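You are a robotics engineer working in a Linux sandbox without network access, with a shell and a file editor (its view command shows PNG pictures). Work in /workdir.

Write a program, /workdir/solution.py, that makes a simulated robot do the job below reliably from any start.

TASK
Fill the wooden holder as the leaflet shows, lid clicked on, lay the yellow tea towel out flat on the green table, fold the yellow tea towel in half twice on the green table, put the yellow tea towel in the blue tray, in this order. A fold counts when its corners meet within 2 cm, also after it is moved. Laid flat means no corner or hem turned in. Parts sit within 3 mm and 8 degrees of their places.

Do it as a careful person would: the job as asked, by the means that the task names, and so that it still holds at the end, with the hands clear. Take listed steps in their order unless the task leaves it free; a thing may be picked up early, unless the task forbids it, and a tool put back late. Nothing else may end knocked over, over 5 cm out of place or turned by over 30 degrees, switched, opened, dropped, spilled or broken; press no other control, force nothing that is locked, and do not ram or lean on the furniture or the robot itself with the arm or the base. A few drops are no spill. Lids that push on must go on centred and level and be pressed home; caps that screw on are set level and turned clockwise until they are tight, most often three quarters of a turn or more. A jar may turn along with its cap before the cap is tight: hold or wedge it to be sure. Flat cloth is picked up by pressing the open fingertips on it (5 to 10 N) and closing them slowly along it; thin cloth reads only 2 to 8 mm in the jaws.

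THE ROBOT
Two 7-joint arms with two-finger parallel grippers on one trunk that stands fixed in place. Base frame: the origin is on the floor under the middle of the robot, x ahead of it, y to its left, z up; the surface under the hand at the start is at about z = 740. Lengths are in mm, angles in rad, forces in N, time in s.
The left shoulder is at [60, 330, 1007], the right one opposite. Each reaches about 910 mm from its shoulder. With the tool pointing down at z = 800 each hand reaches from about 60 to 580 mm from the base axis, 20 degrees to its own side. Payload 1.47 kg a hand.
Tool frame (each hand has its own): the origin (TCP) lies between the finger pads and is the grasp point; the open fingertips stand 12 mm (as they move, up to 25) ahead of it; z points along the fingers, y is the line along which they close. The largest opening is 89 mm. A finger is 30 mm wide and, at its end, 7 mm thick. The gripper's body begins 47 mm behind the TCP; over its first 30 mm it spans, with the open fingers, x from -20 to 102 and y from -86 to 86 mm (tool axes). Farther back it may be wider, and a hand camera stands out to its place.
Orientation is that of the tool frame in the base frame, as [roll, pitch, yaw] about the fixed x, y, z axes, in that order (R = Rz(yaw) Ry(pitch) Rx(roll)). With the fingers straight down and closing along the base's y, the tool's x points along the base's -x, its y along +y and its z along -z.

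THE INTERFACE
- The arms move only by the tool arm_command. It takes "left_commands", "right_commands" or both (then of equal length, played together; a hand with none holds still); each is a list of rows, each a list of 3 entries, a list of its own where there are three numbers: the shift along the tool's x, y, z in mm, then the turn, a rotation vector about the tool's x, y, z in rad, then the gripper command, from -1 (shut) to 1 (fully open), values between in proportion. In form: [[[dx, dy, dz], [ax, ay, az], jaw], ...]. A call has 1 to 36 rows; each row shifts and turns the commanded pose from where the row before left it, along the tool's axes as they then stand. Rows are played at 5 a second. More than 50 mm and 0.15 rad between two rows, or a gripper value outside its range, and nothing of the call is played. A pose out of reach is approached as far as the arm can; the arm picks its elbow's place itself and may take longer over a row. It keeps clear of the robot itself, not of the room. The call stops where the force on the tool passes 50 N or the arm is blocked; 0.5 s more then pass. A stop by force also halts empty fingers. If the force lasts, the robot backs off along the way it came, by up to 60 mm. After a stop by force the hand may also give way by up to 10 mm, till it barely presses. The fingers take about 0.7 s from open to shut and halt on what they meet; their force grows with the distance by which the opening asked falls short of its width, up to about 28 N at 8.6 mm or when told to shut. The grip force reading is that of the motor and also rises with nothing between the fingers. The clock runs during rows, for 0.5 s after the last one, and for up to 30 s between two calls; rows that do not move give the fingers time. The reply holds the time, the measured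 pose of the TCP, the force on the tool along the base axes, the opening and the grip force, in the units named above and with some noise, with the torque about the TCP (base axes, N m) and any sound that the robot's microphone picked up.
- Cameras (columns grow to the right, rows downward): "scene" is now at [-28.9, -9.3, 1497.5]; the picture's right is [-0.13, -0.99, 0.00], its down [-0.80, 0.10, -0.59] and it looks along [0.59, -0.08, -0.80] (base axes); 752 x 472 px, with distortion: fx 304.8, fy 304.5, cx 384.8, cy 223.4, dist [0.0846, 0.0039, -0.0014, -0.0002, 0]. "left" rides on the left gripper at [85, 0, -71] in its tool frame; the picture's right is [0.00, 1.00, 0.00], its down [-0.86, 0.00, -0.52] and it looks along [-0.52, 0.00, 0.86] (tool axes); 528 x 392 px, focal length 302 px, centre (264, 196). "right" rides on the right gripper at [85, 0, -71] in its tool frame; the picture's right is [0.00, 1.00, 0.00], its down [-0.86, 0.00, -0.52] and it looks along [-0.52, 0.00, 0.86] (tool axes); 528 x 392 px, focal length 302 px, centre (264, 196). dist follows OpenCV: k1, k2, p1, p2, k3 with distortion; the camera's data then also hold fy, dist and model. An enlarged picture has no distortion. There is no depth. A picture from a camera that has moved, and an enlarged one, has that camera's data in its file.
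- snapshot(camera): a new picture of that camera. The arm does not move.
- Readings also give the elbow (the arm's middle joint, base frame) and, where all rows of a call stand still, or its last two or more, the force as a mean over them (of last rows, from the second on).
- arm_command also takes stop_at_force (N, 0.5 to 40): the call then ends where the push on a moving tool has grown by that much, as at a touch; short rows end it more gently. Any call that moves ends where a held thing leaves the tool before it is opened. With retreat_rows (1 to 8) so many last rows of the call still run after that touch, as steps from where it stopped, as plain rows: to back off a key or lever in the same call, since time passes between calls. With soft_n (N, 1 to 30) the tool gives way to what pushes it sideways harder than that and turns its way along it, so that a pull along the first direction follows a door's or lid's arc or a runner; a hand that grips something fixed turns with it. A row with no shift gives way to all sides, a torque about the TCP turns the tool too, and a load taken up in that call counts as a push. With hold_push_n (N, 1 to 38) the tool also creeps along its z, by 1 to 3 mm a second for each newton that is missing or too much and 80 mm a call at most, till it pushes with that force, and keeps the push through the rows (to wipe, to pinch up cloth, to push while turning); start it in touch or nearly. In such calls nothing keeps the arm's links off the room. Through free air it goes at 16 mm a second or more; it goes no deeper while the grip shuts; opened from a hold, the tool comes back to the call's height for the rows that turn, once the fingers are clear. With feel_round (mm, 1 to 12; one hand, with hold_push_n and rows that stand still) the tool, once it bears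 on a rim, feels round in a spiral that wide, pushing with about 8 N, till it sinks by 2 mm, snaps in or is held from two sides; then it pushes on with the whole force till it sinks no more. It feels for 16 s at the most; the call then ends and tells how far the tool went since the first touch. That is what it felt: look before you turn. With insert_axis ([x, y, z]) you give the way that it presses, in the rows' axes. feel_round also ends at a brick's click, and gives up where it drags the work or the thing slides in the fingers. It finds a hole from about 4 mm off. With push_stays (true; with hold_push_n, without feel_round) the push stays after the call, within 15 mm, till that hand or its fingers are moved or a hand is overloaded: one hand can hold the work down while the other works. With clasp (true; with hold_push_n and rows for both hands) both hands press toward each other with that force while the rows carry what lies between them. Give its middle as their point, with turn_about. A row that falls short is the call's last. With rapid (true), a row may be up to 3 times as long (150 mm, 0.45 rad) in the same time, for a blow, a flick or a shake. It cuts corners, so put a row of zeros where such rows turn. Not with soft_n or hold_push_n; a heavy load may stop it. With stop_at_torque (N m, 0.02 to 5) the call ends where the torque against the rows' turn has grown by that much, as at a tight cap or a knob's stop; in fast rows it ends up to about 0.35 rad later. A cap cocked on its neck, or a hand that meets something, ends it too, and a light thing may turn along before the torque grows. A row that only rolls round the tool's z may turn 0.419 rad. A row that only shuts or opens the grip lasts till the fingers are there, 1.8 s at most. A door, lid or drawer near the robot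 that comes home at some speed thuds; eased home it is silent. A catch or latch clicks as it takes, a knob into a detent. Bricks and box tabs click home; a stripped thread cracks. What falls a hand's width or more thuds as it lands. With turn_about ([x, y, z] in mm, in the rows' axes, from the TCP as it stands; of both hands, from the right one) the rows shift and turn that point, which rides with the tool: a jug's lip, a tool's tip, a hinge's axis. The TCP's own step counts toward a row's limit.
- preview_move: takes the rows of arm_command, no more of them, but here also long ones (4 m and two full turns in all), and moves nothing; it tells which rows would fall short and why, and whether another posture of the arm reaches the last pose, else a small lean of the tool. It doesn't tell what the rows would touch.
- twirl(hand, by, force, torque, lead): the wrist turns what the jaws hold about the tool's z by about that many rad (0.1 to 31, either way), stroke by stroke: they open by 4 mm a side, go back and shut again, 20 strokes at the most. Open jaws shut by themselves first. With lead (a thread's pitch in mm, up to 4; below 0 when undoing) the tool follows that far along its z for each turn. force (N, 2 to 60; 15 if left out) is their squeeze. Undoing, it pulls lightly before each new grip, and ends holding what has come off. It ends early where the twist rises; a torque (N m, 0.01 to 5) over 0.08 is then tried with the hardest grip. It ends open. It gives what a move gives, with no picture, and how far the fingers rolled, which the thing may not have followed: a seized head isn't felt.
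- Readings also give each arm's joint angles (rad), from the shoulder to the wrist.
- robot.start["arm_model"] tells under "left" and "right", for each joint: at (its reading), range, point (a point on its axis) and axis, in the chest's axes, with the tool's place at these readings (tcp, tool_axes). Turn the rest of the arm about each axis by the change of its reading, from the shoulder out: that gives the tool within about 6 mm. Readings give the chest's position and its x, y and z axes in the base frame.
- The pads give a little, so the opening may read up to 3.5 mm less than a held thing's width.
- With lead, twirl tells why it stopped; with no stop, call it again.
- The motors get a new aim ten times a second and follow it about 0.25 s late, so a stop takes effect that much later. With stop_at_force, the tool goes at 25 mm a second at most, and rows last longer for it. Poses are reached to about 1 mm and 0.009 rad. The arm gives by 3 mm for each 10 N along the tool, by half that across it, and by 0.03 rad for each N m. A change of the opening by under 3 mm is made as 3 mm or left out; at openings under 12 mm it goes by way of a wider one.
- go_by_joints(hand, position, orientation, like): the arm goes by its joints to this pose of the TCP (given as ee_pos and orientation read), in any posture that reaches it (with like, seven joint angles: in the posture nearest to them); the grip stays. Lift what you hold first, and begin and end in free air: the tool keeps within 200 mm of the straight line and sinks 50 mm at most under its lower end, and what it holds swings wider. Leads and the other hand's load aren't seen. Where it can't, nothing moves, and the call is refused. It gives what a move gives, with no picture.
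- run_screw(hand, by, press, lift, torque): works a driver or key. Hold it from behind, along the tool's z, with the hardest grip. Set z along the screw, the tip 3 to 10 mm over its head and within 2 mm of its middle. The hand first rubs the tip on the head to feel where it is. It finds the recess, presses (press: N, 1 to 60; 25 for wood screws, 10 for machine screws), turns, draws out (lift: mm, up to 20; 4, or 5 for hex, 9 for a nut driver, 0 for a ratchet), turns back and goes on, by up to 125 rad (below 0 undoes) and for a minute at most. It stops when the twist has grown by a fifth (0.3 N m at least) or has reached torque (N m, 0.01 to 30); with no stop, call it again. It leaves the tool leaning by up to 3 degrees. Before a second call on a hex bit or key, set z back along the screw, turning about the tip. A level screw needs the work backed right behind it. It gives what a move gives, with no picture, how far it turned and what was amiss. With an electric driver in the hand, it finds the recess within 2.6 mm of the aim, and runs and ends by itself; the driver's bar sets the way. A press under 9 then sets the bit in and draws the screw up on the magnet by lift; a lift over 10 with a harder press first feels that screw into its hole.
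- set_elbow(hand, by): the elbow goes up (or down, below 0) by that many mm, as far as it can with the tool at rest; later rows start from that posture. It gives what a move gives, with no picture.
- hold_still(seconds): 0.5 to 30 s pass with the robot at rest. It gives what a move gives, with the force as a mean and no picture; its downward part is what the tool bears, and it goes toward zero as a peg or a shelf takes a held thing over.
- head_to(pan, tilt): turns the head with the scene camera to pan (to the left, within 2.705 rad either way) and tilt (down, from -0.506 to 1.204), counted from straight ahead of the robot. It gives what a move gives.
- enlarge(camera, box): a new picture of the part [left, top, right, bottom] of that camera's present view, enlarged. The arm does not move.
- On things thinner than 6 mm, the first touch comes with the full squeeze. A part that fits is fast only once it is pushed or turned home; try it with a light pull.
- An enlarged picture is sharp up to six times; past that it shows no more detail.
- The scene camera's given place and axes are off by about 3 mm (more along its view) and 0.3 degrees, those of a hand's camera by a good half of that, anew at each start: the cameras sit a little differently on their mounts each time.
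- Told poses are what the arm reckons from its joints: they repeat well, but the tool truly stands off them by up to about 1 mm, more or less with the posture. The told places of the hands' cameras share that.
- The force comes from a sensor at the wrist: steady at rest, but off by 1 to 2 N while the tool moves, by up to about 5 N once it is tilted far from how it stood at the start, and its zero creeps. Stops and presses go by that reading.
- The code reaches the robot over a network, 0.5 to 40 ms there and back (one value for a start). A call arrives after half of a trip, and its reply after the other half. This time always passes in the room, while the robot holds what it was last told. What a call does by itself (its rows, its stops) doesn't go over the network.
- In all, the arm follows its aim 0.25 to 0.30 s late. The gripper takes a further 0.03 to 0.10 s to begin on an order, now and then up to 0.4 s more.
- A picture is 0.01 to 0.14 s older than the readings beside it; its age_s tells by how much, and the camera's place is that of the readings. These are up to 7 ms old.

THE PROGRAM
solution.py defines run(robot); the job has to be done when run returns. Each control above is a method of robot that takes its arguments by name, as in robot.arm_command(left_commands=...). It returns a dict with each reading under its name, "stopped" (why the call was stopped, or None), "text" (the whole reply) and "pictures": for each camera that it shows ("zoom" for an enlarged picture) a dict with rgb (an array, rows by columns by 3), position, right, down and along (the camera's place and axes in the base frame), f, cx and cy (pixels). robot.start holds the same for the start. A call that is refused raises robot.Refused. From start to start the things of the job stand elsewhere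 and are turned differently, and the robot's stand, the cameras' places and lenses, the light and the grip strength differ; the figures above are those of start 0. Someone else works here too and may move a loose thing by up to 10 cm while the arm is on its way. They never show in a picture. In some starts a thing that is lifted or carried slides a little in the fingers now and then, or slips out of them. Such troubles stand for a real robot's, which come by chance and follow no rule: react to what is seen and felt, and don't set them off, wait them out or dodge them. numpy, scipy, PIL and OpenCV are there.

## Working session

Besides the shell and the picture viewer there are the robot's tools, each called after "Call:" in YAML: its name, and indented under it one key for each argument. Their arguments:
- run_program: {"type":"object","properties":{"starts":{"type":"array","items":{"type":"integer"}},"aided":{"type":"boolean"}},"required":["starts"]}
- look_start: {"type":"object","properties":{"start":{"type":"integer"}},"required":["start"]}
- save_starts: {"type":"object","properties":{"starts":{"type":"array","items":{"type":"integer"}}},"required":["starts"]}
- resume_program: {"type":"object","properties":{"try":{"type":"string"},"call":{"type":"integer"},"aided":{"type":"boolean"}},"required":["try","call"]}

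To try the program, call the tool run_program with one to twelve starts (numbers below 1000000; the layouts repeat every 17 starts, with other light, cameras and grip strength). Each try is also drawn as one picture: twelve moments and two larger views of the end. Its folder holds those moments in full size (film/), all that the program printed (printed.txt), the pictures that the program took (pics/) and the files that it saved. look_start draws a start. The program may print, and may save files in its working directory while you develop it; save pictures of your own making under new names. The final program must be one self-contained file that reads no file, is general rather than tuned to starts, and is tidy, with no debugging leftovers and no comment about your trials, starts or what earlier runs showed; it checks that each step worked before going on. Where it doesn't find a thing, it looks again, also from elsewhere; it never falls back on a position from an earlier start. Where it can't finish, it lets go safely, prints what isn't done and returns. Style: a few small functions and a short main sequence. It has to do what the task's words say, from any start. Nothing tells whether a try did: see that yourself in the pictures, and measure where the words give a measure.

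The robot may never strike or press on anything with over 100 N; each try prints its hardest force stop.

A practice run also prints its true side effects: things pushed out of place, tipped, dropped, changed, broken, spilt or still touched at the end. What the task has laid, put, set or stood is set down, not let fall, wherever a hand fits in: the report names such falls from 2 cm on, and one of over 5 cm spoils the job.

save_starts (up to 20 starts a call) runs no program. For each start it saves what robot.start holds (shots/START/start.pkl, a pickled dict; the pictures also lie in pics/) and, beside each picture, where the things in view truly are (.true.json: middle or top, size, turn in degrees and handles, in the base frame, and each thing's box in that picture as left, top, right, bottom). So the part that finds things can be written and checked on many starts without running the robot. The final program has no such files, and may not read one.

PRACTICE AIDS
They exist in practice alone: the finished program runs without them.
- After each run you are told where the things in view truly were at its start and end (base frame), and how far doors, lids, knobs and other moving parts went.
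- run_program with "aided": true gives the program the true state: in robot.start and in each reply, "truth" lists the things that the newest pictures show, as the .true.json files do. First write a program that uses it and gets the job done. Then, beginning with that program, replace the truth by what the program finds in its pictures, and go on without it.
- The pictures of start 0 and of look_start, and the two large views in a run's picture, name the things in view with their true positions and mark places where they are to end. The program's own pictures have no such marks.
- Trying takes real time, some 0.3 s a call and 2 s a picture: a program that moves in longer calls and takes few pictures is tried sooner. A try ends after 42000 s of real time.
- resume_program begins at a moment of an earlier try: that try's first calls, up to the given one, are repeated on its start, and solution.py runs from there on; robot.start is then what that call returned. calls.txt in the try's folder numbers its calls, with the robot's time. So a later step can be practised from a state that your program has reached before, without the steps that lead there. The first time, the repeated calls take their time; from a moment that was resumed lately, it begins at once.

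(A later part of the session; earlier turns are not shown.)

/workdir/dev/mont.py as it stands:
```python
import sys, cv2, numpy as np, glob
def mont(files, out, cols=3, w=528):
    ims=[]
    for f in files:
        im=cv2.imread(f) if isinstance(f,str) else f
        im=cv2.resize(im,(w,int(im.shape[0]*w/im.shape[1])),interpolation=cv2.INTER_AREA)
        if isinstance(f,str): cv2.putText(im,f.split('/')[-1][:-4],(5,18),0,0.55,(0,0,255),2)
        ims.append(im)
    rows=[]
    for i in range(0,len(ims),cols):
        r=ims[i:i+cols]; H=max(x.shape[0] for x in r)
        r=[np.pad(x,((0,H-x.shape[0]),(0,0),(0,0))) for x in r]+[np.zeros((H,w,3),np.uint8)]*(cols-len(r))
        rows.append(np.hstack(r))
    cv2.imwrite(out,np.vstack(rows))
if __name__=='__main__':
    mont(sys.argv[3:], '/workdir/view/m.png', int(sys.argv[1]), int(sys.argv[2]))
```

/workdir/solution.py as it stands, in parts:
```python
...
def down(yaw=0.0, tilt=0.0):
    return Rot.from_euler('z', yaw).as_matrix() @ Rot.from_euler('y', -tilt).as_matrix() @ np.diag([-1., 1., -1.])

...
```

```bash
cd /workdir; tail -qn1 runs/00[5-8]*/printed.txt; cut -c1-260 runs/005*/printed.txt
```

```text
real 75.83472442626953 1798815367.098638
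real 85.82342767715454 1798815367.7652063
real 78.97391629219055 1798815367.1143305
real 83.55220365524292 1798815367.1151612
joints t=1.7 left pos=[299.5, 520.1, 999.6] cmd=[ 300.  520. 1000.] ori=[3.14, 0.003, 3.141] F=[0.1, -0.2, -0.3] w=88.9 gf=0.0 q=[-0.789, -0.599, 0.098, 2.482, 0.059, 1.253, 2.414] stop=None real=0.0
joints t=7.9 right pos=[299.9, -520.3, 1000.1] cmd=[ 300. -520. 1000.] ori=[3.14, 0.002, 3.14] F=[-0.1, 0.0, 0.2] w=88.9 gf=0.0 q=[-0.798, -0.593, 0.103, 2.477, 0.063, 1.257, 2.412] stop=None real=0.0
holder t=11.1 left pos=[655.8, 262.0, 929.5] cmd=[656. 262. 930.] ori=[-3.138, -0.002, -2.74] F=[-0.2, 0.0, 0.1] w=88.9 gf=0.2 q=[-2.162, -1.192, 1.527, 1.436, 1.203, 1.662, 3.06] stop=None real=2.4
holder t=11.9 left pos=[655.8, 262.0, 930.0] cmd=[656. 262. 930.] ori=[-3.14, 0.002, -2.7] F=[0.1, 0.2, -0.4] w=88.9 gf=0.1 q=[-2.199, -1.408, 1.295, 1.426, 1.445, 1.862, 3.06] stop=None real=0.7
holder t=12.7 left pos=[656.1, 262.1, 929.8] cmd=[656. 262. 930.] ori=[-3.14, 0.002, -2.691] F=[0.0, 0.2, -0.3] w=88.9 gf=0.1 q=[-2.231, -1.494, 1.199, 1.422, 1.548, 1.948, 3.061] stop=None real=0.7
large pastry ring t=15.4 left pos=[732.1, 411.4, 859.7] cmd=[508. 341. 860.] ori=[-3.14, -0.002, 2.594] F=[0.1, 0.1, -0.2] w=88.9 gf=0.1 q=[-2.702, -1.51, 1.347, 1.016, 1.637, 1.796, 2.016] stop=None real=1.9
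large pastry ring t=17.8 left pos=[731.8, 409.2, 859.9] cmd=[508. 341. 860.] ori=[3.141, 0.0, -2.641] F=[0.0, -0.1, -0.1] w=88.9 gf=0.0 q=[-2.691, -1.504, 1.358, 1.028, 1.625, 1.787, 3.065] stop=None real=1.8
medium pastry ring t=19.5 left pos=[770.3, 422.9, 859.6] cmd=[394. 538. 860.] ori=[-3.14, 0.003, -2.883] F=[-0.1, 0.1, -0.1] w=88.9 gf=0.1 q=[-3.058, -1.447, 1.405, 0.422, 1.674, 1.749, 3.06] stop=None real=1.3
medium pastry ring t=20.5 left pos=[768.1, 421.5, 859.7] cmd=[394. 538. 860.] ori=[-3.136, 0.012, -2.822] F=[0.1, -0.1, 0.0] w=88.9 gf=0.1 q=[-2.953, -1.463, 1.398, 0.6, 1.658, 1.745, 3.047] stop=None real=0.7
small pastry ring t=23.6 left pos=[357.2, 500.0, 855.4] cmd=[486. 130. 860.] ori=[3.134, 0.007, 2.161] F=[0.0, 0.1, 0.0] w=88.9 gf=0.1 q=[-2.054, -1.494, 1.274, 2.532, 1.293, 1.677, 0.691] stop=None real=2.6
small pastry ring t=26.6 left pos=[357.6, 499.9, 855.1] cmd=[486. 130. 860.] ori=[-3.14, 0.009, -2.824] F=[0.0, 0.1, -0.1] w=88.9 gf=0.1 q=[-2.091, -1.618, 1.255, 2.525, 1.344, 1.789, 1.967] stop=None real=2.3
tiny pastry ring t=30.3 left pos=[645.7, 309.3, 858.3] cmd=[547. 471. 860.] ori=[3.136, 0.005, 2.164] F=[-0.3, 0.1, 0.3] w=88.9 gf=0.0 q=[-2.185, -1.513, 1.375, 1.599, 1.511, 1.759, 1.51] stop=None real=3.2
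tiny pastry ring t=33.3 left pos=[645.7, 308.9, 858.1] cmd=[547. 471. 860.] ori=[-3.133, 0.007, -2.822] F=[0.0, 0.1, 0.1] w=88.9 gf=0.1 q=[-2.183, -1.515, 1.374, 1.602, 1.518, 1.761, 2.806] stop=None real=2.5
round cake stamp t=36.3 left pos=[637.2, 406.6, 858.7] cmd=[461. 425. 860.] ori=[3.133, 0.004, 2.162] F=[0.0, 0.0, -0.1] w=88.9 gf=0.1 q=[-2.335, -1.503, 1.384, 1.621, 1.499, 1.745, 1.335] stop=None real=2.5
round cake stamp t=39.3 left pos=[637.4, 406.6, 858.7] cmd=[461. 425. 860.] ori=[-3.138, 0.01, -2.821] F=[0.0, 0.1, 0.0] w=88.9 gf=0.1 q=[-2.337, -1.508, 1.379, 1.62, 1.506, 1.752, 2.635] stop=None real=2.2
square cake stamp t=42.2 left pos=[377.6, 411.9, 855.2] cmd=[559. 185. 860.] ori=[3.134, 0.009, 2.159] F=[0.0, 0.4, -0.2] w=88.9 gf=0.1 q=[-1.77, -1.581, 1.248, 2.576, 1.312, 1.749, 0.934] stop=None real=2.5
square cake stamp t=45.2 left pos=[378.0, 411.7, 855.1] cmd=[559. 185. 860.] ori=[-3.138, 0.009, -2.824] F=[-0.1, 0.4, -0.1] w=88.9 gf=0.1 q=[-1.81, -1.7, 1.229, 2.569, 1.36, 1.861, 2.213] stop=None real=2.3
triangular cake stamp t=48.2 left pos=[567.4, 473.1, 857.4] cmd=[427. 334. 860.] ori=[3.133, 0.003, 2.161] F=[0.0, 0.2, -0.1] w=88.9 gf=0.1 q=[-2.318, -1.503, 1.375, 1.866, 1.454, 1.731, 1.103] stop=None real=2.4
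triangular cake stamp t=51.2 left pos=[567.3, 473.6, 857.1] cmd=[427. 334. 860.] ori=[-3.138, 0.009, -2.824] F=[0.1, 0.2, 0.2] w=88.9 gf=0.1 q=[-2.328, -1.539, 1.351, 1.864, 1.485, 1.768, 2.396] stop=None real=2.4
oblong cake stamp t=54.2 left pos=[476.4, 522.9, 856.4] cmd=[418. 231. 860.] ori=[3.14, 0.007, 2.166] F=[-0.1, 0.1, -0.1] w=88.9 gf=0.0 q=[-2.297, -1.494, 1.353, 2.126, 1.396, 1.717, 0.866] stop=None real=2.4
oblong cake stamp t=57.2 left pos=[476.3, 523.2, 856.1] cmd=[418. 231. 860.] ori=[-3.142, 0.01, -2.822] F=[-0.1, 0.2, -0.2] w=88.9 gf=0.0 q=[-2.307, -1.567, 1.321, 2.129, 1.442, 1.775, 2.152] stop=None real=2.4
dye pot t=60.2 left pos=[698.6, 493.5, 858.8] cmd=[356. 446. 860.] ori=[3.133, 0.01, 2.159] F=[-0.1, 0.1, -0.1] w=88.9 gf=0.0 q=[-2.723, -1.457, 1.447, 1.187, 1.524, 1.721, 1.382] stop=None real=2.3
dye pot t=63.1 left pos=[698.8, 494.0, 859.0] cmd=[356. 446. 860.] ori=[-3.135, 0.009, -2.82] F=[0.0, 0.3, -0.1] w=88.9 gf=0.0 q=[-2.726, -1.454, 1.45, 1.18, 1.517, 1.721, 2.688] stop=None real=2.4
dye pot lid t=66.1 left pos=[735.3, 316.1, 859.0] cmd=[505. 551. 860.] ori=[3.134, 0.005, 2.163] F=[-0.1, 0.1, -0.2] w=88.9 gf=0.0 q=[-2.529, -1.466, 1.433, 1.054, 1.55, 1.733, 1.712] stop=None real=2.5
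dye pot lid t=69.1 left pos=[735.3, 316.1, 859.3] cmd=[505. 551. 860.] ori=[-3.135, 0.011, -2.822] F=[0.1, 0.2, -0.2] w=88.9 gf=0.0 q=[-2.525, -1.466, 1.433, 1.061, 1.553, 1.733, 3.007] stop=None real=2.3
real 75.83472442626953 1798815367.098638
joints t=6.1 left pos=[300.2, 520.2, 1000.4] cmd=[ 300.  520. 1000.] ori=[-3.141, -0.004, 3.14] F=[0.1, 0.2, -0.3] w=88.8 gf=0.0 q=[-0.768, -0.588, 0.08, 2.473, 0.045, 1.258, 2.426] stop=None real=0.0
joints t=12.3 right pos=[299.9, -520.4, 999.6] cmd=[ 300. -520. 1000.] ori=[3.14, 0.004, 3.138] F=[-0.1, 0.0, 0.1] w=88.8 gf=0.2 q=[-0.796, -0.593, 0.099, 2.478, 0.063, 1.255, 2.412] stop=None real=0.0
holder t=16.0 left pos=[622.0, 406.6, 929.4] cmd=[622. 407. 930.] ori=[-3.14, -0.001, -2.744] F=[0.0, -0.2, -0.3] w=88.8 gf=0.0 q=[-2.381, -0.681, 1.963, 1.653, 0.658, 1.264, 2.988] stop=None real=2.8
holder t=18.1 left pos=[621.2, 407.3, 929.7] cmd=[622. 407. 930.] ori=[-3.14, 0.003, -2.372] F=[0.2, -0.2, -0.2] w=88.8 gf=0.1 q=[-2.377, -1.51, 1.189, 1.59, 1.501, 1.948, 3.061] stop=None real=1.6
holder t=19.7 left pos=[621.3, 405.9, 928.9] cmd=[622. 407. 930.] ori=[3.142, 0.001, -2.37] F=[-0.3, -0.2, 0.3] w=88.8 gf=0.1 q=[-2.419, -1.611, 1.091, 1.592, 1.607, 2.049, 3.063] stop=None real=1.2
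large pastry ring t=22.2 left pos=[386.4, 345.5, 860.2] cmd=[601. 165. 860.] ori=[3.141, -0.002, 2.915] F=[0.2, 0.1, 0.2] w=88.8 gf=0.0 q=[-1.607, -1.682, 1.216, 2.56, 1.33, 1.859, 1.873] stop=None real=2.0
large pastry ring t=24.8 left pos=[385.8, 347.0, 860.3] cmd=[601. 165. 860.] ori=[3.14, 0.002, -2.122] F=[0.0, 0.4, 0.4] w=88.8 gf=0.1 q=[-1.765, -2.021, 1.112, 2.548, 1.461, 2.192, 3.061] stop=None real=2.5
medium pastry ring t=27.8 left pos=[619.6, 536.2, 859.6] cmd=[486. 443. 860.] ori=[3.14, 0.0, 2.863] F=[0.4, -0.2, -0.2] w=88.8 gf=0.1 q=[-2.609, -1.501, 1.384, 1.538, 1.506, 1.759, 1.845] stop=None real=2.3
medium pastry ring t=30.3 left pos=[619.4, 535.9, 860.1] cmd=[486. 443. 860.] ori=[3.14, -0.002, -2.204] F=[0.3, -0.3, 0.1] w=88.8 gf=0.0 q=[-2.62, -1.541, 1.342, 1.534, 1.548, 1.801, 3.061] stop=None real=2.2
small pastry ring t=33.3 left pos=[416.5, 572.1, 859.7] cmd=[409. 252. 860.] ori=[3.142, 0.004, 2.777] F=[0.3, -0.1, -0.2] w=88.8 gf=0.0 q=[-2.403, -1.567, 1.302, 2.22, 1.405, 1.784, 1.278] stop=None real=2.3
small pastry ring t=36.3 left pos=[417.0, 572.0, 860.0] cmd=[409. 252. 860.] ori=[-3.14, 0.0, -2.205] F=[0.1, -0.2, -0.1] w=88.8 gf=0.0 q=[-2.424, -1.63, 1.274, 2.213, 1.44, 1.845, 2.574] stop=None real=2.4
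tiny pastry ring t=39.2 left pos=[535.6, 638.5, 859.3] cmd=[369. 382. 860.] ori=[-3.137, 0.005, 2.777] F=[-0.1, -0.3, 0.0] w=88.8 gf=0.0 q=[-2.747, -1.508, 1.372, 1.676, 1.491, 1.766, 1.482] stop=None real=2.2
tiny pastry ring t=42.2 left pos=[535.3, 638.4, 859.8] cmd=[369. 382. 860.] ori=[-3.138, -0.002, -2.206] F=[-0.1, -0.4, 0.1] w=88.8 gf=0.0 q=[-2.751, -1.541, 1.346, 1.679, 1.518, 1.794, 2.78] stop=None real=2.2
round cake stamp t=45.2 left pos=[443.1, 434.0, 860.2] cmd=[550. 249. 860.] ori=[-3.142, -0.003, 2.779] F=[0.3, -0.1, -0.1] w=88.8 gf=0.1 q=[-2.002, -1.634, 1.264, 2.332, 1.396, 1.834, 1.573] stop=None real=2.5
round cake stamp t=48.1 left pos=[443.6, 433.5, 860.1] cmd=[550. 249. 860.] ori=[3.14, -0.002, -2.201] F=[0.2, -0.3, -0.2] w=88.8 gf=0.0 q=[-2.028, -1.709, 1.236, 2.328, 1.436, 1.909, 2.868] stop=None real=2.4
square cake stamp t=51.1 left pos=[499.7, 520.3, 859.9] cmd=[477. 322. 860.] ori=[-3.136, 0.0, 2.782] F=[0.1, -0.4, -0.1] w=88.8 gf=0.1 q=[-2.353, -1.58, 1.309, 2.037, 1.459, 1.812, 1.522] stop=None real=2.3
square cake stamp t=54.1 left pos=[499.3, 520.3, 859.6] cmd=[477. 322. 860.] ori=[-3.138, 0.0, -2.208] F=[0.3, -0.3, -0.1] w=88.8 gf=0.0 q=[-2.36, -1.618, 1.288, 2.042, 1.487, 1.845, 2.812] stop=None real=2.3
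triangular cake stamp t=57.0 left pos=[643.0, 616.2, 859.4] cmd=[412. 483. 860.] ori=[-3.138, -0.003, 2.775] F=[-0.1, -0.6, 0.2] w=88.8 gf=0.1 q=[-2.911, -1.501, 1.379, 1.22, 1.569, 1.78, 1.778] stop=None real=2.7
triangular cake stamp t=60.4 left pos=[641.1, 616.3, 859.5] cmd=[412. 483. 860.] ori=[-3.138, 0.0, -2.216] F=[0.4, -0.5, 0.0] w=88.8 gf=0.0 q=[-2.908, -1.546, 1.318, 1.244, 1.634, 1.817, 3.06] stop=None real=2.8
oblong cake stamp t=63.4 left pos=[330.5, 481.1, 859.6] cmd=[480. 149. 860.] ori=[3.14, 0.0, 2.78] F=[0.1, -0.1, 0.3] w=88.8 gf=0.0 q=[-2.019, -1.691, 1.204, 2.616, 1.309, 1.855, 1.271] stop=None real=2.4
oblong cake stamp t=66.4 left pos=[330.7, 481.6, 860.0] cmd=[480. 149. 860.] ori=[-3.14, -0.003, -2.203] F=[0.0, -0.2, 0.2] w=88.8 gf=0.1 q=[-2.026, -1.689, 1.203, 2.613, 1.307, 1.861, 2.566] stop=None real=2.4
dye pot t=69.3 left pos=[272.6, 543.8, 859.8] cmd=[407. 105. 860.] ori=[-3.138, 0.004, 2.78] F=[0.0, -0.2, 0.0] w=88.8 gf=0.1 q=[-2.192, -1.468, 1.216, 2.653, 1.21, 1.648, 1.047] stop=None real=2.4
dye pot t=72.3 left pos=[272.5, 543.9, 859.8] cmd=[407. 105. 860.] ori=[3.141, 0.0, -2.204] F=[0.3, -0.4, -0.1] w=88.8 gf=0.0 q=[-2.25, -1.627, 1.206, 2.644, 1.272, 1.792, 2.304] stop=None real=2.4
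dye pot lid t=75.3 left pos=[419.6, 484.0, 860.1] cmd=[496. 236. 860.] ori=[-3.138, -0.002, 2.779] F=[-0.2, -0.5, 0.3] w=88.8 gf=0.0 q=[-2.096, -1.525, 1.295, 2.354, 1.34, 1.735, 1.445] stop=None real=2.3
dye pot lid t=78.2 left pos=[419.1, 483.9, 860.6] cmd=[496. 236. 860.] ori=[3.14, -0.002, -2.206] F=[0.0, -0.6, -0.3] w=88.8 gf=0.0 q=[-2.122, -1.62, 1.265, 2.353, 1.384, 1.822, 2.728] stop=None real=2.4
real 85.82342767715454 1798815367.7652063
joints t=6.6 left pos=[299.7, 519.8, 1000.1] cmd=[ 300.  520. 1000.] ori=[-3.14, 0.004, 3.141] F=[-0.2, 0.1, 0.1] w=88.8 gf=0.0 q=[-0.785, -0.597, 0.093, 2.48, 0.059, 1.255, 2.414] stop=None real=0.0
joints t=13.0 right pos=[300.3, -519.5, 999.9] cmd=[ 300. -520. 1000.] ori=[3.14, 0.004, -3.138] F=[0.2, 0.2, 0.0] w=88.8 gf=0.0 q=[-0.806, -0.597, 0.112, 2.478, 0.07, 1.257, 2.403] stop=None real=0.0
holder t=16.4 left pos=[691.9, 276.6, 930.2] cmd=[700. 272. 930.] ori=[-3.141, -0.004, -2.749] F=[-0.2, 0.0, 0.4] w=88.8 gf=0.1 q=[-2.381, -1.457, 1.229, 1.213, 1.583, 1.934, 3.065] stop=None real=2.8
holder t=17.2 left pos=[691.7, 276.7, 930.6] cmd=[700. 272. 930.] ori=[-3.14, -0.002, -2.747] F=[-0.2, -0.2, 0.4] w=88.8 gf=0.0 q=[-2.379, -1.457, 1.229, 1.216, 1.581, 1.932, 3.065] stop=None real=0.6
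holder t=17.9 left pos=[691.7, 276.7, 930.7] cmd=[700. 272. 930.] ori=[-3.14, -0.002, -2.747] F=[-0.4, 0.1, 0.5] w=88.8 gf=0.1 q=[-2.379, -1.457, 1.229, 1.216, 1.581, 1.932, 3.065] stop=None real=0.6
large pastry ring t=19.9 left pos=[769.3, 383.6, 886.6] cmd=[528. 387. 860.] ori=[3.14, 0.003, 2.882] F=[-0.3, -0.1, -0.1] w=88.8 gf=0.1 q=[-3.002, -1.408, 1.377, 0.422, 1.682, 1.794, 2.595] stop=None real=1.6
large pastry ring t=21.4 left pos=[767.7, 384.5, 885.9] cmd=[528. 387. 860.] ori=[-3.142, 0.009, -2.88] F=[-0.1, 0.1, 0.1] w=88.8 gf=0.0 q=[-2.923, -1.396, 1.471, 0.552, 1.564, 1.763, 3.061] stop=None real=1.4
medium pastry ring t=23.0 left pos=[774.8, 317.1, 885.4] cmd=[651. 471. 860.] ori=[3.136, 0.014, 2.815] F=[-0.6, -0.3, 0.1] w=88.8 gf=0.0 q=[-2.944, -1.396, 1.443, 0.36, 1.63, 1.765, 2.648] stop=None real=1.5
medium pastry ring t=24.6 left pos=[771.6, 318.8, 885.8] cmd=[651. 471. 860.] ori=[-3.138, 0.021, -2.957] F=[-0.1, -0.2, 0.6] w=88.8 gf=0.1 q=[-2.805, -1.412, 1.429, 0.599, 1.602, 1.761, 3.058] stop=None real=1.5
small pastry ring t=27.6 left pos=[667.2, 462.4, 882.5] cmd=[582. 307. 860.] ori=[3.12, 0.014, 2.026] F=[-0.4, 0.1, 0.0] w=88.8 gf=0.0 q=[-2.543, -1.424, 1.41, 1.41, 1.47, 1.737, 1.196] stop=None real=2.4
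small pastry ring t=30.6 left pos=[667.3, 462.2, 882.7] cmd=[582. 307. 860.] ori=[-3.14, 0.026, -2.958] F=[-0.5, 0.0, 0.1] w=88.8 gf=0.0 q=[-2.543, -1.445, 1.389, 1.414, 1.491, 1.751, 2.492] stop=None real=2.4
tiny pastry ring t=33.5 left pos=[659.3, 621.0, 882.5] cmd=[450. 218. 860.] ori=[3.123, 0.005, 2.025] F=[-0.5, 0.0, 0.3] w=88.8 gf=0.1 q=[-2.96, -1.407, 1.454, 1.115, 1.487, 1.733, 1.075] stop=None real=2.4
tiny pastry ring t=36.5 left pos=[659.3, 621.2, 882.4] cmd=[450. 218. 860.] ori=[-3.138, 0.019, -2.954] F=[-0.4, 0.1, 0.1] w=88.8 gf=0.1 q=[-2.965, -1.414, 1.443, 1.112, 1.499, 1.742, 2.379] stop=None real=2.5
round cake stamp t=39.5 left pos=[521.6, 629.6, 879.2] cmd=[514.  96. 860.] ori=[3.124, 0.005, 2.028] F=[-0.3, 0.2, -0.2] w=88.8 gf=0.0 q=[-2.679, -1.412, 1.395, 1.754, 1.398, 1.705, 0.712] stop=None real=2.3
round cake stamp t=42.5 left pos=[521.6, 629.6, 879.4] cmd=[514.  96. 860.] ori=[-3.14, 0.019, -2.957] F=[-0.2, 0.0, 0.5] w=88.8 gf=0.1 q=[-2.691, -1.468, 1.353, 1.752, 1.445, 1.758, 2.004] stop=None real=2.4
square cake stamp t=45.5 left pos=[531.3, 553.0, 879.9] cmd=[575. 144. 860.] ori=[3.119, 0.011, 2.026] F=[0.0, -0.1, 0.1] w=88.8 gf=0.0 q=[-2.464, -1.435, 1.36, 1.883, 1.398, 1.719, 0.796] stop=None real=2.2
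square cake stamp t=48.4 left pos=[531.3, 553.4, 880.1] cmd=[575. 144. 860.] ori=[-3.138, 0.023, -2.955] F=[-0.2, -0.3, 0.3] w=88.8 gf=0.0 q=[-2.482, -1.499, 1.318, 1.878, 1.445, 1.78, 2.089] stop=None real=2.6
triangular cake stamp t=50.5 left pos=[773.6, 398.3, 885.2] cmd=[581. 561. 860.] ori=[3.122, 0.012, 2.424] F=[-0.2, -0.6, 0.1] w=88.8 gf=0.1 q=[-3.053, -1.389, 1.496, 0.365, 1.576, 1.744, 2.142] stop=None real=1.8
triangular cake stamp t=52.7 left pos=[773.1, 400.1, 884.5] cmd=[581. 561. 860.] ori=[-3.134, 0.026, -2.868] F=[-0.1, -0.1, 0.0] w=88.8 gf=0.1 q=[-2.974, -1.395, 1.494, 0.503, 1.56, 1.737, 3.072] stop=None real=2.0
oblong cake stamp t=55.6 left pos=[527.5, 594.0, 877.9] cmd=[516. 255. 860.] ori=[3.115, 0.019, 2.112] F=[-0.1, -0.2, 0.4] w=88.8 gf=0.1 q=[-2.56, -1.328, 1.445, 1.829, 1.335, 1.621, 0.843] stop=None real=2.6
oblong cake stamp t=58.6 left pos=[527.8, 594.3, 877.9] cmd=[516. 255. 860.] ori=[-3.133, 0.028, -2.875] F=[-0.1, -0.3, 0.2] w=88.8 gf=0.0 q=[-2.576, -1.405, 1.395, 1.822, 1.393, 1.691, 2.129] stop=None real=2.6
dye pot t=61.0 left pos=[753.1, 503.3, 884.2] cmd=[493. 536. 860.] ori=[3.119, 0.016, 2.283] F=[-0.1, 0.2, 0.3] w=88.8 gf=0.1 q=[-3.079, -1.367, 1.597, 0.576, 1.449, 1.702, 1.763] stop=None real=2.2
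dye pot t=64.0 left pos=[753.3, 503.1, 883.7] cmd=[493. 536. 860.] ori=[-3.133, 0.031, -2.702] F=[-0.3, 0.1, 0.2] w=88.8 gf=0.0 q=[-3.058, -1.368, 1.592, 0.607, 1.449, 1.695, 3.051] stop=None real=2.5
dye pot lid t=66.9 left pos=[692.0, 545.1, 882.2] cmd=[470. 466. 860.] ori=[3.117, 0.019, 2.283] F=[-0.4, -0.1, 0.5] w=88.8 gf=0.2 q=[-2.826, -1.342, 1.557, 1.127, 1.389, 1.656, 1.461] stop=None real=2.4
dye pot lid t=69.9 left pos=[692.4, 545.0, 882.3] cmd=[470. 466. 860.] ori=[-3.126, 0.028, -2.698] F=[0.1, -0.5, 0.2] w=88.8 gf=0.0 q=[-2.831, -1.349, 1.546, 1.122, 1.405, 1.669, 2.761] stop=None real=2.4
real 78.97391629219055 1798815367.1143305
joints t=6.3 left pos=[300.0, 520.3, 999.7] cmd=[ 300.  520. 1000.] ori=[3.141, -0.002, -3.142] F=[-0.1, -0.2, 0.2] w=88.8 gf=0.0 q=[-0.77, -0.592, 0.082, 2.477, 0.047, 1.255, 2.424] stop=None real=0.0
joints t=12.6 right pos=[299.9, -519.6, 1000.1] cmd=[ 300. -520. 1000.] ori=[3.141, 0.0, 3.14] F=[-0.1, -0.1, 0.0] w=88.8 gf=0.2 q=[-0.812, -0.595, 0.117, 2.477, 0.068, 1.258, 2.407] stop=None real=0.0
holder t=15.2 left pos=[565.5, 369.9, 929.9] cmd=[565. 370. 930.] ori=[-3.14, -0.002, -2.74] F=[0.1, 0.0, 0.2] w=88.8 gf=0.1 q=[-2.049, -0.525, 1.785, 1.929, 0.565, 1.157, 3.061] stop=None real=2.1
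holder t=16.8 left pos=[565.7, 369.4, 930.0] cmd=[565. 370. 930.] ori=[-3.142, 0.0, -2.318] F=[-0.3, 0.1, 0.0] w=88.8 gf=0.0 q=[-2.201, -1.625, 1.094, 1.838, 1.492, 2.044, 3.061] stop=None real=1.2
holder t=17.6 left pos=[565.4, 370.0, 929.9] cmd=[565. 370. 930.] ori=[-3.142, -0.002, -2.316] F=[-0.3, -0.1, -0.2] w=88.8 gf=0.1 q=[-2.203, -1.623, 1.096, 1.838, 1.492, 2.046, 3.061] stop=None real=0.6
large pastry ring t=20.1 left pos=[401.5, 504.1, 860.8] cmd=[379. 271. 860.] ori=[-3.14, -0.002, 2.965] F=[-0.2, 0.1, 0.3] w=88.8 gf=0.0 q=[-2.18, -1.651, 1.25, 2.375, 1.391, 1.852, 1.538] stop=None real=2.1
large pastry ring t=23.1 left pos=[401.7, 503.5, 860.0] cmd=[379. 271. 860.] ori=[3.138, -0.002, -2.019] F=[0.3, 0.3, -0.2] w=88.8 gf=0.1 q=[-2.204, -1.726, 1.225, 2.374, 1.426, 1.922, 2.829] stop=None real=2.5
medium pastry ring t=26.1 left pos=[512.6, 574.4, 860.5] cmd=[356. 401. 860.] ori=[-3.138, -0.003, 2.969] F=[-0.1, -0.2, 0.3] w=88.8 gf=0.1 q=[-2.538, -1.59, 1.306, 1.897, 1.499, 1.833, 1.669] stop=None real=2.6
medium pastry ring t=29.1 left pos=[512.7, 575.1, 860.8] cmd=[356. 401. 860.] ori=[3.14, -0.002, -2.018] F=[-0.1, -0.1, 0.4] w=88.8 gf=0.0 q=[-2.541, -1.602, 1.297, 1.897, 1.51, 1.841, 2.965] stop=None real=2.3
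small pastry ring t=32.1 left pos=[658.5, 625.2, 860.6] cmd=[365. 555. 860.] ori=[-3.14, 0.002, 2.963] F=[-0.4, 0.1, -0.2] w=88.8 gf=0.1 q=[-2.986, -1.492, 1.384, 1.101, 1.587, 1.773, 2.014] stop=None real=2.4
small pastry ring t=34.5 left pos=[658.6, 624.8, 860.3] cmd=[365. 555. 860.] ori=[3.14, 0.002, -2.274] F=[0.1, 0.0, 0.0] w=88.8 gf=0.1 q=[-2.985, -1.51, 1.358, 1.105, 1.611, 1.787, 3.06] stop=None real=2.0
tiny pastry ring t=37.5 left pos=[299.4, 462.2, 859.9] cmd=[476. 177. 860.] ori=[3.138, 0.0, 2.712] F=[-0.1, 0.1, -0.1] w=88.8 gf=0.1 q=[-1.89, -1.681, 1.171, 2.733, 1.244, 1.824, 1.211] stop=None real=2.3
tiny pastry ring t=40.4 left pos=[299.4, 462.3, 859.8] cmd=[476. 177. 860.] ori=[3.14, -0.002, -2.274] F=[0.2, 0.3, 0.2] w=88.8 gf=0.1 q=[-1.908, -1.707, 1.169, 2.726, 1.251, 1.854, 2.498] stop=None real=2.4
round cake stamp t=43.4 left pos=[599.6, 511.5, 859.7] cmd=[469. 481. 860.] ori=[3.142, 0.0, 2.709] F=[0.1, 0.5, -0.2] w=88.8 gf=0.1 q=[-2.492, -1.47, 1.405, 1.667, 1.454, 1.726, 1.672] stop=None real=2.7
round cake stamp t=46.4 left pos=[599.4, 511.2, 859.7] cmd=[469. 481. 860.] ori=[3.138, 0.0, -2.272] F=[-0.1, -0.2, 0.3] w=88.8 gf=0.1 q=[-2.496, -1.496, 1.382, 1.667, 1.475, 1.749, 2.974] stop=None real=2.2
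square cake stamp t=49.4 left pos=[527.3, 315.6, 859.7] cmd=[653. 383. 860.] ori=[3.138, 0.002, 2.712] F=[-0.4, 0.0, 0.5] w=88.8 gf=0.1 q=[-1.864, -1.545, 1.325, 2.087, 1.426, 1.766, 1.881] stop=None real=2.6
square cake stamp t=52.0 left pos=[527.3, 315.6, 859.8] cmd=[653. 383. 860.] ori=[3.141, -0.002, -2.381] F=[0.0, 0.0, 0.1] w=88.8 gf=0.1 q=[-1.927, -1.726, 1.227, 2.08, 1.541, 1.948, 3.06] stop=None real=2.2
triangular cake stamp t=55.0 left pos=[610.1, 559.8, 860.0] cmd=[411. 473. 860.] ori=[3.142, -0.001, 2.599] F=[0.0, -0.3, -0.2] w=88.8 gf=0.1 q=[-2.672, -1.583, 1.3, 1.534, 1.592, 1.841, 1.538] stop=None real=2.6
triangular cake stamp t=58.0 left pos=[610.1, 560.0, 859.5] cmd=[411. 473. 860.] ori=[3.14, -0.002, -2.377] F=[-0.2, 0.1, 0.1] w=88.8 gf=0.1 q=[-2.672, -1.583, 1.302, 1.534, 1.59, 1.84, 2.845] stop=None real=2.5
oblong cake stamp t=61.0 left pos=[399.6, 491.1, 860.0] cmd=[473. 260. 860.] ori=[3.14, 0.0, 2.6] F=[0.2, 0.4, 0.1] w=88.8 gf=0.1 q=[-2.145, -1.7, 1.234, 2.403, 1.408, 1.89, 1.19] stop=None real=2.7
oblong cake stamp t=64.0 left pos=[399.6, 490.9, 859.7] cmd=[473. 260. 860.] ori=[3.138, -0.002, -2.382] F=[0.0, -0.2, 0.5] w=88.8 gf=0.0 q=[-2.152, -1.716, 1.23, 2.4, 1.412, 1.906, 2.489] stop=None real=2.6
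dye pot t=66.9 left pos=[270.3, 613.3, 859.7] cmd=[347. 135. 860.] ori=[3.14, 0.0, 2.599] F=[-0.1, 0.1, 0.2] w=88.8 gf=0.1 q=[-2.503, -1.506, 1.271, 2.489, 1.293, 1.698, 0.721] stop=None real=2.6
dye pot t=69.9 left pos=[270.8, 613.3, 859.9] cmd=[347. 135. 860.] ori=[3.138, -0.004, -2.381] F=[-0.3, 0.4, 0.4] w=88.8 gf=0.0 q=[-2.548, -1.639, 1.243, 2.478, 1.346, 1.824, 2.0] stop=None real=2.5
dye pot lid t=72.9 left pos=[512.0, 675.1, 859.8] cmd=[292. 378. 860.] ori=[-3.14, -0.004, 2.599] F=[0.1, 0.3, 0.3] w=88.8 gf=0.0 q=[-2.824, -1.499, 1.381, 1.667, 1.477, 1.752, 1.234] stop=None real=2.4
dye pot lid t=75.9 left pos=[511.7, 675.9, 859.8] cmd=[292. 378. 860.] ori=[3.14, -0.003, -2.382] F=[0.0, 0.2, 0.3] w=88.8 gf=0.1 q=[-2.831, -1.517, 1.367, 1.665, 1.492, 1.77, 2.534] stop=None real=2.4
real 83.55220365524292 1798815367.1151612
```

```bash
cd /workdir/dev && cat > base.py <<'EOF'
import cv2
import numpy as np
from scipy import ndimage
from scipy.optimize import least_squares
from scipy.spatial.transform import Rotation

TABLE = 740.0
SHOULDER = {"left": np.array([60.0, 330.0]), "right": np.array([60.0, -330.0])}
SIDE = {"left": 1, "right": -1}
OTHER = {"left": "right", "right": "left"}
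FULL_GAP = 89.0


class Trouble(Exception):
    """A step cannot be finished."""


# ---------------------------------------------------------------- geometry

def unit(v):
    return np.asarray(v, float) / (np.linalg.norm(v) + 1e-9)


def heading(angle):
    return np.array([np.cos(angle), np.sin(angle)])


def angle_of(v):
    return np.arctan2(v[1], v[0])


def wrap(angle, period=2 * np.pi):
    return (angle + period / 2) % period - period / 2


def turned(points, angle):
    c, s = np.cos(angle), np.sin(angle)
    return np.asarray(points, float) @ np.array([[c, s], [-s, c]])


def at_height(points, z):
    points = np.asarray(points, float)
    return np.concatenate([points, np.broadcast_to(z, points.shape[:-1])[..., None]], -1)


def pose(xy, z, turn, lean=(0, 0)):
    """A hand pose: place, heading of the camera's side, and the fingers' lean from straight down."""
    return np.array([xy[0], xy[1], z, turn, lean[0], lean[1]], float)


def tool_axes(p):
    lean = Rotation.from_rotvec([p[5], -p[4], 0])
    return (lean * Rotation.from_euler("z", p[3])).as_matrix() @ np.diag([1.0, -1.0, -1.0])


def bearing(hand, xy):
    """The heading at which the wrist is in the middle of its range."""
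    return angle_of(np.asarray(xy[:2]) - SHOULDER[hand])


# ---------------------------------------------------------------- cameras

class View:
    """A picture with its camera."""

    def __init__(self, picture):
        self.rgb = picture["rgb"]
        self.eye = np.array(picture["position"], float)
        axes = np.array([picture["right"], picture["down"], picture["along"]], float)
        self.axes = Rotation.from_matrix(axes).as_matrix()
        self.focal = np.array([picture["f"], picture.get("fy", picture["f"])])
        self.centre = np.array([picture["cx"], picture["cy"]]) - 0.5
        self.k1 = picture["dist"][0] if "dist" in picture else 0.0

    def pixels(self, points):
        local = (np.asarray(points, float) - self.eye) @ self.axes.T
        flat = local[..., :2] / np.maximum(local[..., 2:], 1.0)
        return self.centre + self.focal * flat * (1 + self.k1 * (flat ** 2).sum(-1, keepdims=True))

    def on_plane(self, pixels, z):
        flat = (np.asarray(pixels, float) - self.centre) / self.focal
        flat = flat / (1 + self.k1 * (flat ** 2).sum(-1, keepdims=True))
        rays = at_height(flat, 1.0) @ self.axes
        return self.eye[:2] + rays[..., :2] * (z - self.eye[2]) / rays[..., 2:]


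# ---------------------------------------------------------------- the robot

class Rig:
    """The robot, moved by absolute poses and finger gaps."""

    def __init__(self, robot):
        self.robot = robot
        self.state = robot.start
        self.gap = {hand: FULL_GAP if self.width(hand) > 80 else 0.0 for hand in SIDE}
        self.scene = View(robot.start["pictures"]["scene"])

    def width(self, hand):
        return self.state[hand + "_grip_width"]

    def force(self, hand):
        return np.array(self.state[hand + "_contact_force"])

    def pose(self, hand):
        place = self.state[hand + "_ee_pos"]
        axes = Rotation.from_euler("xyz", self.state[hand + "_orientation"]).as_matrix()
        lean = unit(axes[:2, 2]) * np.arccos(np.clip(-axes[2, 2], -1, 1))
        side = Rotation.from_rotvec([-lean[1], lean[0], 0]).apply(axes[:, 0])
        wrist = bearing(hand, place) + SIDE[hand] * self.state[hand + "_joint angles"][6]
        return pose(place, place[2], wrist + wrap(angle_of(side) - wrist), lean)

    def play(self, paths, **options):
        """Plays lists of (pose, gap), one entry a row; tells whether the robot stopped early."""
        rows = {}
        for hand, path in paths.items():
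            last, rows[hand] = self.pose(hand), []
            for p, gap in path:
                axes = tool_axes(last)
                turn = Rotation.from_matrix(axes.T @ tool_axes(p)).as_rotvec()
                jaw = float(np.clip(2 * gap / FULL_GAP - 1, -1, 1))
                rows[hand].append([((p - last)[:3] @ axes).round(4).tolist(), turn.round(6).tolist(), jaw])
                last = p
        for first in range(0, len(path), 36):
            commands = {hand + "_commands": rows[hand][first:first + 36] for hand in rows}
            self.state = self.robot.arm_command(**commands, **options)
            self.gap.update({hand: paths[hand][first:first + 36][-1][1] for hand in paths})
            if self.state["stopped"]:
                return True
        return False

    def move(self, goals, gap=None, step=45.0, rest=0, **options):
        """Takes each hand in goals through its pose or list of poses, all hands in step."""
        legs = {hand: np.vstack([self.pose(hand), goal]) for hand, goal in goals.items()}
        paths = {hand: [] for hand in goals}
        for spans in zip(*(np.diff(leg, axis=0) for leg in legs.values())):
            count = max(max(np.linalg.norm(s[:3]) / step, (abs(s[3]) + np.linalg.norm(s[4:])) / 0.14) for s in spans)
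            count = max(1, int(np.ceil(count)))
            for (hand, path), span in zip(paths.items(), spans):
                start = path[-1] if path else legs[hand][0]
                path += [start + span * k / count for k in range(1, count + 1)]
        return self.play({hand: [(p, self.gap[hand] if gap is None else gap) for p in path + path[-1:] * rest]
                          for hand, path in paths.items()}, **options)

    def park(self, hand):
        goal = pose((270, 540 * SIDE[hand]), 1020, 0.8 * SIDE[hand])
        self.state = self.robot.go_by_joints(
            hand=hand, position=goal[:3].tolist(), like=[-0.8, -0.6, 0, 2.5, 0, 1.25, 0],
            orientation=Rotation.from_matrix(tool_axes(goal)).as_euler("xyz").tolist())

    def view(self, camera):
        return View(self.robot.snapshot(camera=camera)["pictures"][camera])

    def close_view(self, camera, whole, points):
        """An enlarged picture that just holds the points; whole is a present view of that camera."""
        pixels = whole.pixels(points).reshape(-1, 2)
        size = np.array(whole.rgb.shape[1::-1])
        half = size / 2 * np.clip((np.ptp(pixels, axis=0) / size).max(), 1 / 6, 1)
        middle = np.clip((pixels.min(0) + pixels.max(0)) / 2, half, size - half)
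        box = [int(round(v)) for v in (*(middle - half), *(middle + half))]
        return View(self.robot.enlarge(camera=camera, box=box)["pictures"]["zoom"])
EOF
cat > dbg.py <<'EOF'

# ---- development helpers
import pickle, time, os
class Tap:
    """Wraps the robot: keeps the truth and all pictures."""
    def __init__(s, robot):
        s._r = robot; s.start = robot.start; s.Refused = robot.Refused; s.truth = {}; s.n = 0; s.last = None; s.t0 = time.time()
        s._note(robot.start)
    def _note(s, r):
        for t in r.get('truth') or []: s.truth[t['name']] = t
        s.last = r
        return r
    def __getattr__(s, name):
        def f(**kw):
            r = getattr(s._r, name)(**kw); s.n += 1
            return s._note(r)
        return f
def show(g, tag, h):
    r = g.state
    print(f"[{g.robot.n}] {tag} t={r['time']} {h[0]} {np.round(g.pose(h)[:3],1).tolist()} {np.round(g.pose(h)[3:],3).tolist()} F={r[h+'_contact_force']} w={r[h+'_grip_width']} gf={r[h+'_grip_force']} {'STOP '+r['stopped'][:70] if r['stopped'] else ''}", flush=True)
def cube(c, r):
    return np.array(c, float)+r*np.array([[i, j, k] for i in (-1, 1) for j in (-1, 1) for k in (-.5, .5)])
EOF
cat > e2.py <<'EOF'
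def run(robot):
    robot = Tap(robot); g = Rig(robot); h = 'left'
    T = dict(robot.truth); log = []
    g.park('left'); g.park('right')
    sc = g.view('scene')
    def keep(tag, v, **kw): log.append(dict(tag=tag, **vars(v), **kw))
    keep('scene', sc)
    H = np.array(T['wooden holder']['centre'])
    keep('scene_parts', g.close_view('scene', sc, [[H[0]-320, -30, 740], [H[0]-320, 600, 740], [H[0]+100, 300, 790]]))
    keep('scene_towel', g.close_view('scene', sc, cube(T['yellow tea towel']['centre'], 170)))
    def look(tag, pts):
        c = g.view(h); keep(tag+' full', c, pose=g.pose(h), q=g.state[h+'_joint angles'])
        keep(tag, g.close_view(h, c, pts), pose=g.pose(h))
    for tw in (-1.4, 0, 1.4):
        g.move({h: pose([min(H[0], 740), H[1]], 930, tw)}, rest=2)
        look('holder', cube([H[0], H[1], 758], 120))
    for n, t in T.items():
        if any(k in n for k in ('ring', 'stamp', 'pot')):
            c = t['centre']
            for tw in (-0.7, 0.7):
                g.move({h: pose(c, 860, tw+bearing(h, c))}, rest=2)
                look(n, cube(c, 35))
    show(g, 'end', h); print(g.state['left_joint angles'])
    fing = []
    if True:
        p = [T['green table']['top'][0]-280, -60]
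        g.move({h: pose(p, 860, bearing(h, p))})
        for gap in (89, 70, 50, 30, 15, 0):
            g.move({h: pose(p, 785, bearing(h, p))}, gap=gap, rest=5)
            keep('fingers', g.view(h), pose=g.pose(h), width=g.width(h))
            g.move({h: pose(p, 740, bearing(h, p))}, step=3, stop_at_force=4)
            fing.append((g.width(h), round(g.pose(h)[2]-740, 1), g.force(h)[2]))
    print(fing)
    pickle.dump((T, log), open('log.pkl', 'wb'))
EOF
cat base.py dbg.py e2.py > ../solution.py
```

```text
(no output)
```

Call:
run_program:
  starts: [0,5,9]
  aided: true

```text
start 0: the program ran to its end; ended at 111 s after 93 calls; force stops 0; side effects: none; picture: runs/006_start0/film.png
truly, at the start (base frame, mm): wooden holder middle [677.0, 350.0, 769.0], turned 92.0 degrees; large pastry ring middle [560.0, 301.0, 748.0], turned 103.0 degrees; medium pastry ring middle [438.0, 254.0, 748.0], turned -90.0 degrees; small pastry ring middle [553.0, 500.0, 748.0], turned -46.0 degrees; tiny pastry ring middle [488.0, 334.0, 748.0], turned 146.0 degrees; round cake stamp middle [470.0, 419.0, 765.0], turned -35.0 degrees; square cake stamp middle [625.0, 127.0, 765.0], turned 79.0 degrees; triangular cake stamp middle [478.0, 477.0, 765.0], turned 80.0 degrees; oblong cake stamp middle [435.0, 347.0, 765.0], turned 64.0 degrees; dye pot middle [578.0, 381.0, 755.0], turned -71.0 degrees; dye pot lid middle [553.0, 166.0, 746.0], turned 74.0 degrees; yellow tea towel middle [661.0, -109.0, 762.0], its own corners [[556.0, -128.0, 741.0], [653.0, -205.0, 741.0], [801.0, -85.0, 741.0], [674.0, 2.0, 766.0]], 20% lying open; green table top [715.0, -50.0, 740.0], turned -90.0 degrees; tray top [600.0, -458.0, 744.0], turned -81.0 degrees
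truly, at the end (base frame, mm): wooden holder middle [677.0, 350.0, 769.0], turned 92.0 degrees; large pastry ring middle [560.0, 301.0, 748.0], turned 103.0 degrees; medium pastry ring middle [438.0, 254.0, 748.0], turned -90.0 degrees; tiny pastry ring middle [488.0, 334.0, 748.0], turned 146.0 degrees; round cake stamp middle [470.0, 419.0, 765.0], turned -35.0 degrees; square cake stamp middle [625.0, 127.0, 765.0], turned 79.0 degrees; triangular cake stamp middle [478.0, 477.0, 765.0], turned 80.0 degrees; oblong cake stamp middle [435.0, 347.0, 765.0], turned 64.0 degrees; dye pot middle [578.0, 381.0, 755.0], turned -71.0 degrees; dye pot lid middle [553.0, 166.0, 746.0], turned 74.0 degrees; yellow tea towel middle [661.0, -109.0, 762.0], its own corners [[556.0, -128.0, 741.0], [653.0, -205.0, 741.0], [801.0, -85.0, 741.0], [674.0, 2.0, 766.0]], 20% lying open; tray top [600.0, -458.0, 744.0], turned -81.0 degrees; blue tray middle [600.0, -458.0, 752.0], turned -81.0 degrees
[74] end t=82.9 l [553.3, 166.3, 859.8] [0.384, 0.001, -0.001] F=[0.0, 0.3, -0.5] w=88.8 gf=0.1 
[0.248, 0.291, 0.077, 1.997, -0.028, 0.853, 0.724]
[(88.8, np.float64(13.0), np.float64(0.3)), (70.0, np.float64(19.4), np.float64(0.1)), (50.2, np.float64(23.6), np.float64(0.1)), (30.0, np.float64(25.5), np.float64(-0.3)), (15.2, np.float64(25.7), np.float64(-0.4)), (0.0, np.float64(25.0), np.float64(0.4))]

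start 5: the program ran to its end; ended at 112 s after 93 calls; force stops 0; side effects: none; picture: runs/006_start5/film.png
truly, at the start (base frame, mm): wooden holder middle [706.0, 272.0, 769.0], turned 99.0 degrees; large pastry ring middle [528.0, 387.0, 748.0], turned 176.0 degrees; medium pastry ring middle [651.0, 471.0, 748.0], turned 173.0 degrees; small pastry ring middle [582.0, 307.0, 748.0], turned -101.0 degrees; tiny pastry ring middle [450.0, 218.0, 748.0], turned 157.0 degrees; round cake stamp middle [514.0, 96.0, 765.0], turned -100.0 degrees; square cake stamp middle [575.0, 144.0, 765.0], turned 46.0 degrees; triangular cake stamp middle [581.0, 561.0, 765.0], turned 177.0 degrees; oblong cake stamp middle [516.0, 255.0, 765.0], turned -97.0 degrees; dye pot middle [493.0, 536.0, 755.0], turned 156.0 degrees; dye pot lid middle [470.0, 466.0, 746.0], turned -72.0 degrees; yellow tea towel middle [628.0, -58.0, 761.0], its own corners [[529.0, -99.0, 741.0], [639.0, -159.0, 757.0], [762.0, 2.0, 741.0], [639.0, 66.0, 741.0]], 24% lying open; green table top [765.0, 0.0, 740.0], turned -90.0 degrees; tray top [744.0, -426.0, 744.0], turned -87.0 degrees; holder leaflet middle [929.0, 340.0, 873.0], turned -84.0 degrees
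truly, at the end (base frame, mm): wooden holder middle [706.0, 272.0, 769.0], turned 99.0 degrees; large pastry ring middle [528.0, 387.0, 748.0], turned 176.0 degrees; small pastry ring middle [582.0, 307.0, 748.0], turned -101.0 degrees; tiny pastry ring middle [450.0, 218.0, 748.0], turned 157.0 degrees; round cake stamp middle [514.0, 96.0, 765.0], turned -100.0 degrees; square cake stamp middle [575.0, 144.0, 765.0], turned 46.0 degrees; oblong cake stamp middle [516.0, 255.0, 765.0], turned -97.0 degrees; dye pot middle [493.0, 536.0, 755.0], turned 156.0 degrees; dye pot lid middle [470.0, 466.0, 746.0], turned -72.0 degrees; yellow tea towel middle [628.0, -58.0, 761.0], its own corners [[529.0, -99.0, 741.0], [639.0, -159.0, 757.0], [762.0, 2.0, 741.0], [639.0, 66.0, 741.0]], 24% lying open; tray top [744.0, -426.0, 744.0], turned -87.0 degrees; blue tray middle [744.0, -426.0, 752.0], turned -87.0 degrees
[74] end t=82.8 l [469.5, 466.6, 861.3] [1.021, 0.0, -0.0] F=[-0.3, -0.4, 0.0] w=88.8 gf=0.0 
[-0.168, 0.028, -0.155, 2.337, 0.007, 0.777, 0.693]
[(88.8, np.float64(12.3), np.float64(0.6)), (69.9, np.float64(18.6), np.float64(0.1)), (50.1, np.float64(22.9), np.float64(0.7)), (30.0, np.float64(24.9), np.float64(0.8)), (14.7, np.float64(25.1), np.float64(0.9)), (0.0, np.float64(24.1), np.float64(0.6))]

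start 9: the program ran to its end; ended at 111 s after 93 calls; force stops 0; side effects: none; picture: runs/006_start9/film.png
truly, at the start (base frame, mm): wooden holder middle [761.0, 284.0, 769.0], turned -91.0 degrees; large pastry ring middle [627.0, 208.0, 748.0], turned -57.0 degrees; medium pastry ring middle [519.0, 405.0, 748.0], turned 91.0 degrees; small pastry ring middle [566.0, 86.0, 748.0], turned 103.0 degrees; tiny pastry ring middle [548.0, 252.0, 748.0], turned 161.0 degrees; round cake stamp middle [507.0, 479.0, 765.0], turned -123.0 degrees; square cake stamp middle [448.0, 356.0, 765.0], turned 57.0 degrees; triangular cake stamp middle [667.0, 336.0, 765.0], turned -136.0 degrees; oblong cake stamp middle [586.0, 393.0, 765.0], turned 99.0 degrees; dye pot middle [662.0, 474.0, 755.0], turned -25.0 degrees; dye pot lid middle [487.0, 265.0, 746.0], turned -109.0 degrees; yellow tea towel middle [717.0, -80.0, 760.0], its own corners [[635.0, -123.0, 741.0], [722.0, -200.0, 752.0], [864.0, -25.0, 741.0], [720.0, 72.0, 741.0]], 28% lying open; green table top [765.0, -50.0, 740.0], turned -90.0 degrees; tray top [605.0, -466.0, 744.0], turned -91.0 degrees
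truly, at the end (base frame, mm): wooden holder middle [761.0, 284.0, 769.0], turned -91.0 degrees; large pastry ring middle [627.0, 208.0, 748.0], turned -57.0 degrees; medium pastry ring middle [519.0, 405.0, 748.0], turned 91.0 degrees; small pastry ring middle [566.0, 86.0, 748.0], turned 103.0 degrees; tiny pastry ring middle [548.0, 252.0, 748.0], turned 161.0 degrees; round cake stamp middle [507.0, 479.0, 765.0], turned -123.0 degrees; square cake stamp middle [448.0, 356.0, 765.0], turned 57.0 degrees; triangular cake stamp middle [667.0, 336.0, 765.0], turned -136.0 degrees; oblong cake stamp middle [586.0, 393.0, 765.0], turned 99.0 degrees; dye pot lid middle [487.0, 265.0, 746.0], turned -109.0 degrees; yellow tea towel middle [717.0, -80.0, 760.0], its own corners [[635.0, -123.0, 741.0], [722.0, -200.0, 752.0], [864.0, -25.0, 741.0], [720.0, 72.0, 741.0]], 28% lying open; tray top [605.0, -466.0, 744.0], turned -91.0 degrees; blue tray middle [605.0, -466.0, 752.0], turned -91.0 degrees
[74] end t=82.1 l [487.5, 264.8, 860.4] [0.555, -0.002, -0.003] F=[0.0, 0.0, 0.3] w=88.8 gf=0.0 
[-0.084, 0.033, 0.234, 2.335, -0.005, 0.775, 0.707]
[(88.8, np.float64(12.3), np.float64(1.1)), (69.9, np.float64(18.6), np.float64(0.9)), (50.0, np.float64(22.9), np.float64(0.8)), (30.0, np.float64(24.8), np.float64(1.0)), (15.2, np.float64(25.4), np.float64(0.7)), (0.0, np.float64(24.3), np.float64(0.5))]
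```

```bash
cd /workdir/dev && cat > off.py <<'EOF'
import pickle, sys, glob
sys.path.insert(0,'/workdir/dev')
from base import *
from mont import mont
def mkview(d):
    v=View.__new__(View)
    for k in ('rgb','eye','axes','focal','centre','k1'): setattr(v,k,d[k])
    return v
def load(run):
    return pickle.load(open(f'/workdir/runs/{run}/log.pkl','rb'))
def bgr(im): return np.ascontiguousarray(im[...,::-1])
def rectify(v,c,half,z,res,yaw=0):
    hx,hy=(half,half) if np.isscalar(half) else half
    xs=np.arange(-hx,hx,res)+res/2; ys=np.arange(-hy,hy,res)+res/2
    G=np.stack(np.meshgrid(xs,-ys),-1)
    P=at_height(turned(G,yaw)+np.array(c[:2]),z)
    px=v.pixels(P).astype(np.float32)
    return cv2.remap(v.rgb,px[...,0],px[...,1],cv2.INTER_CUBIC)
EOF
python3 -c "
from off import *
T,log=load('006_start0')
ims=[bgr(d['rgb']) for d in log if 'full' not in d['tag'] and d['tag'] not in('fingers','scene','scene_parts','scene_towel','holder')]
mont(ims,'/workdir/view/m.png',5,320)
mont([bgr(d['rgb']) for d in log if d['tag'] in('scene','scene_parts','scene_towel','holder')],'/workdir/view/n.png',2,752)
"
```

```text
(no output)
```

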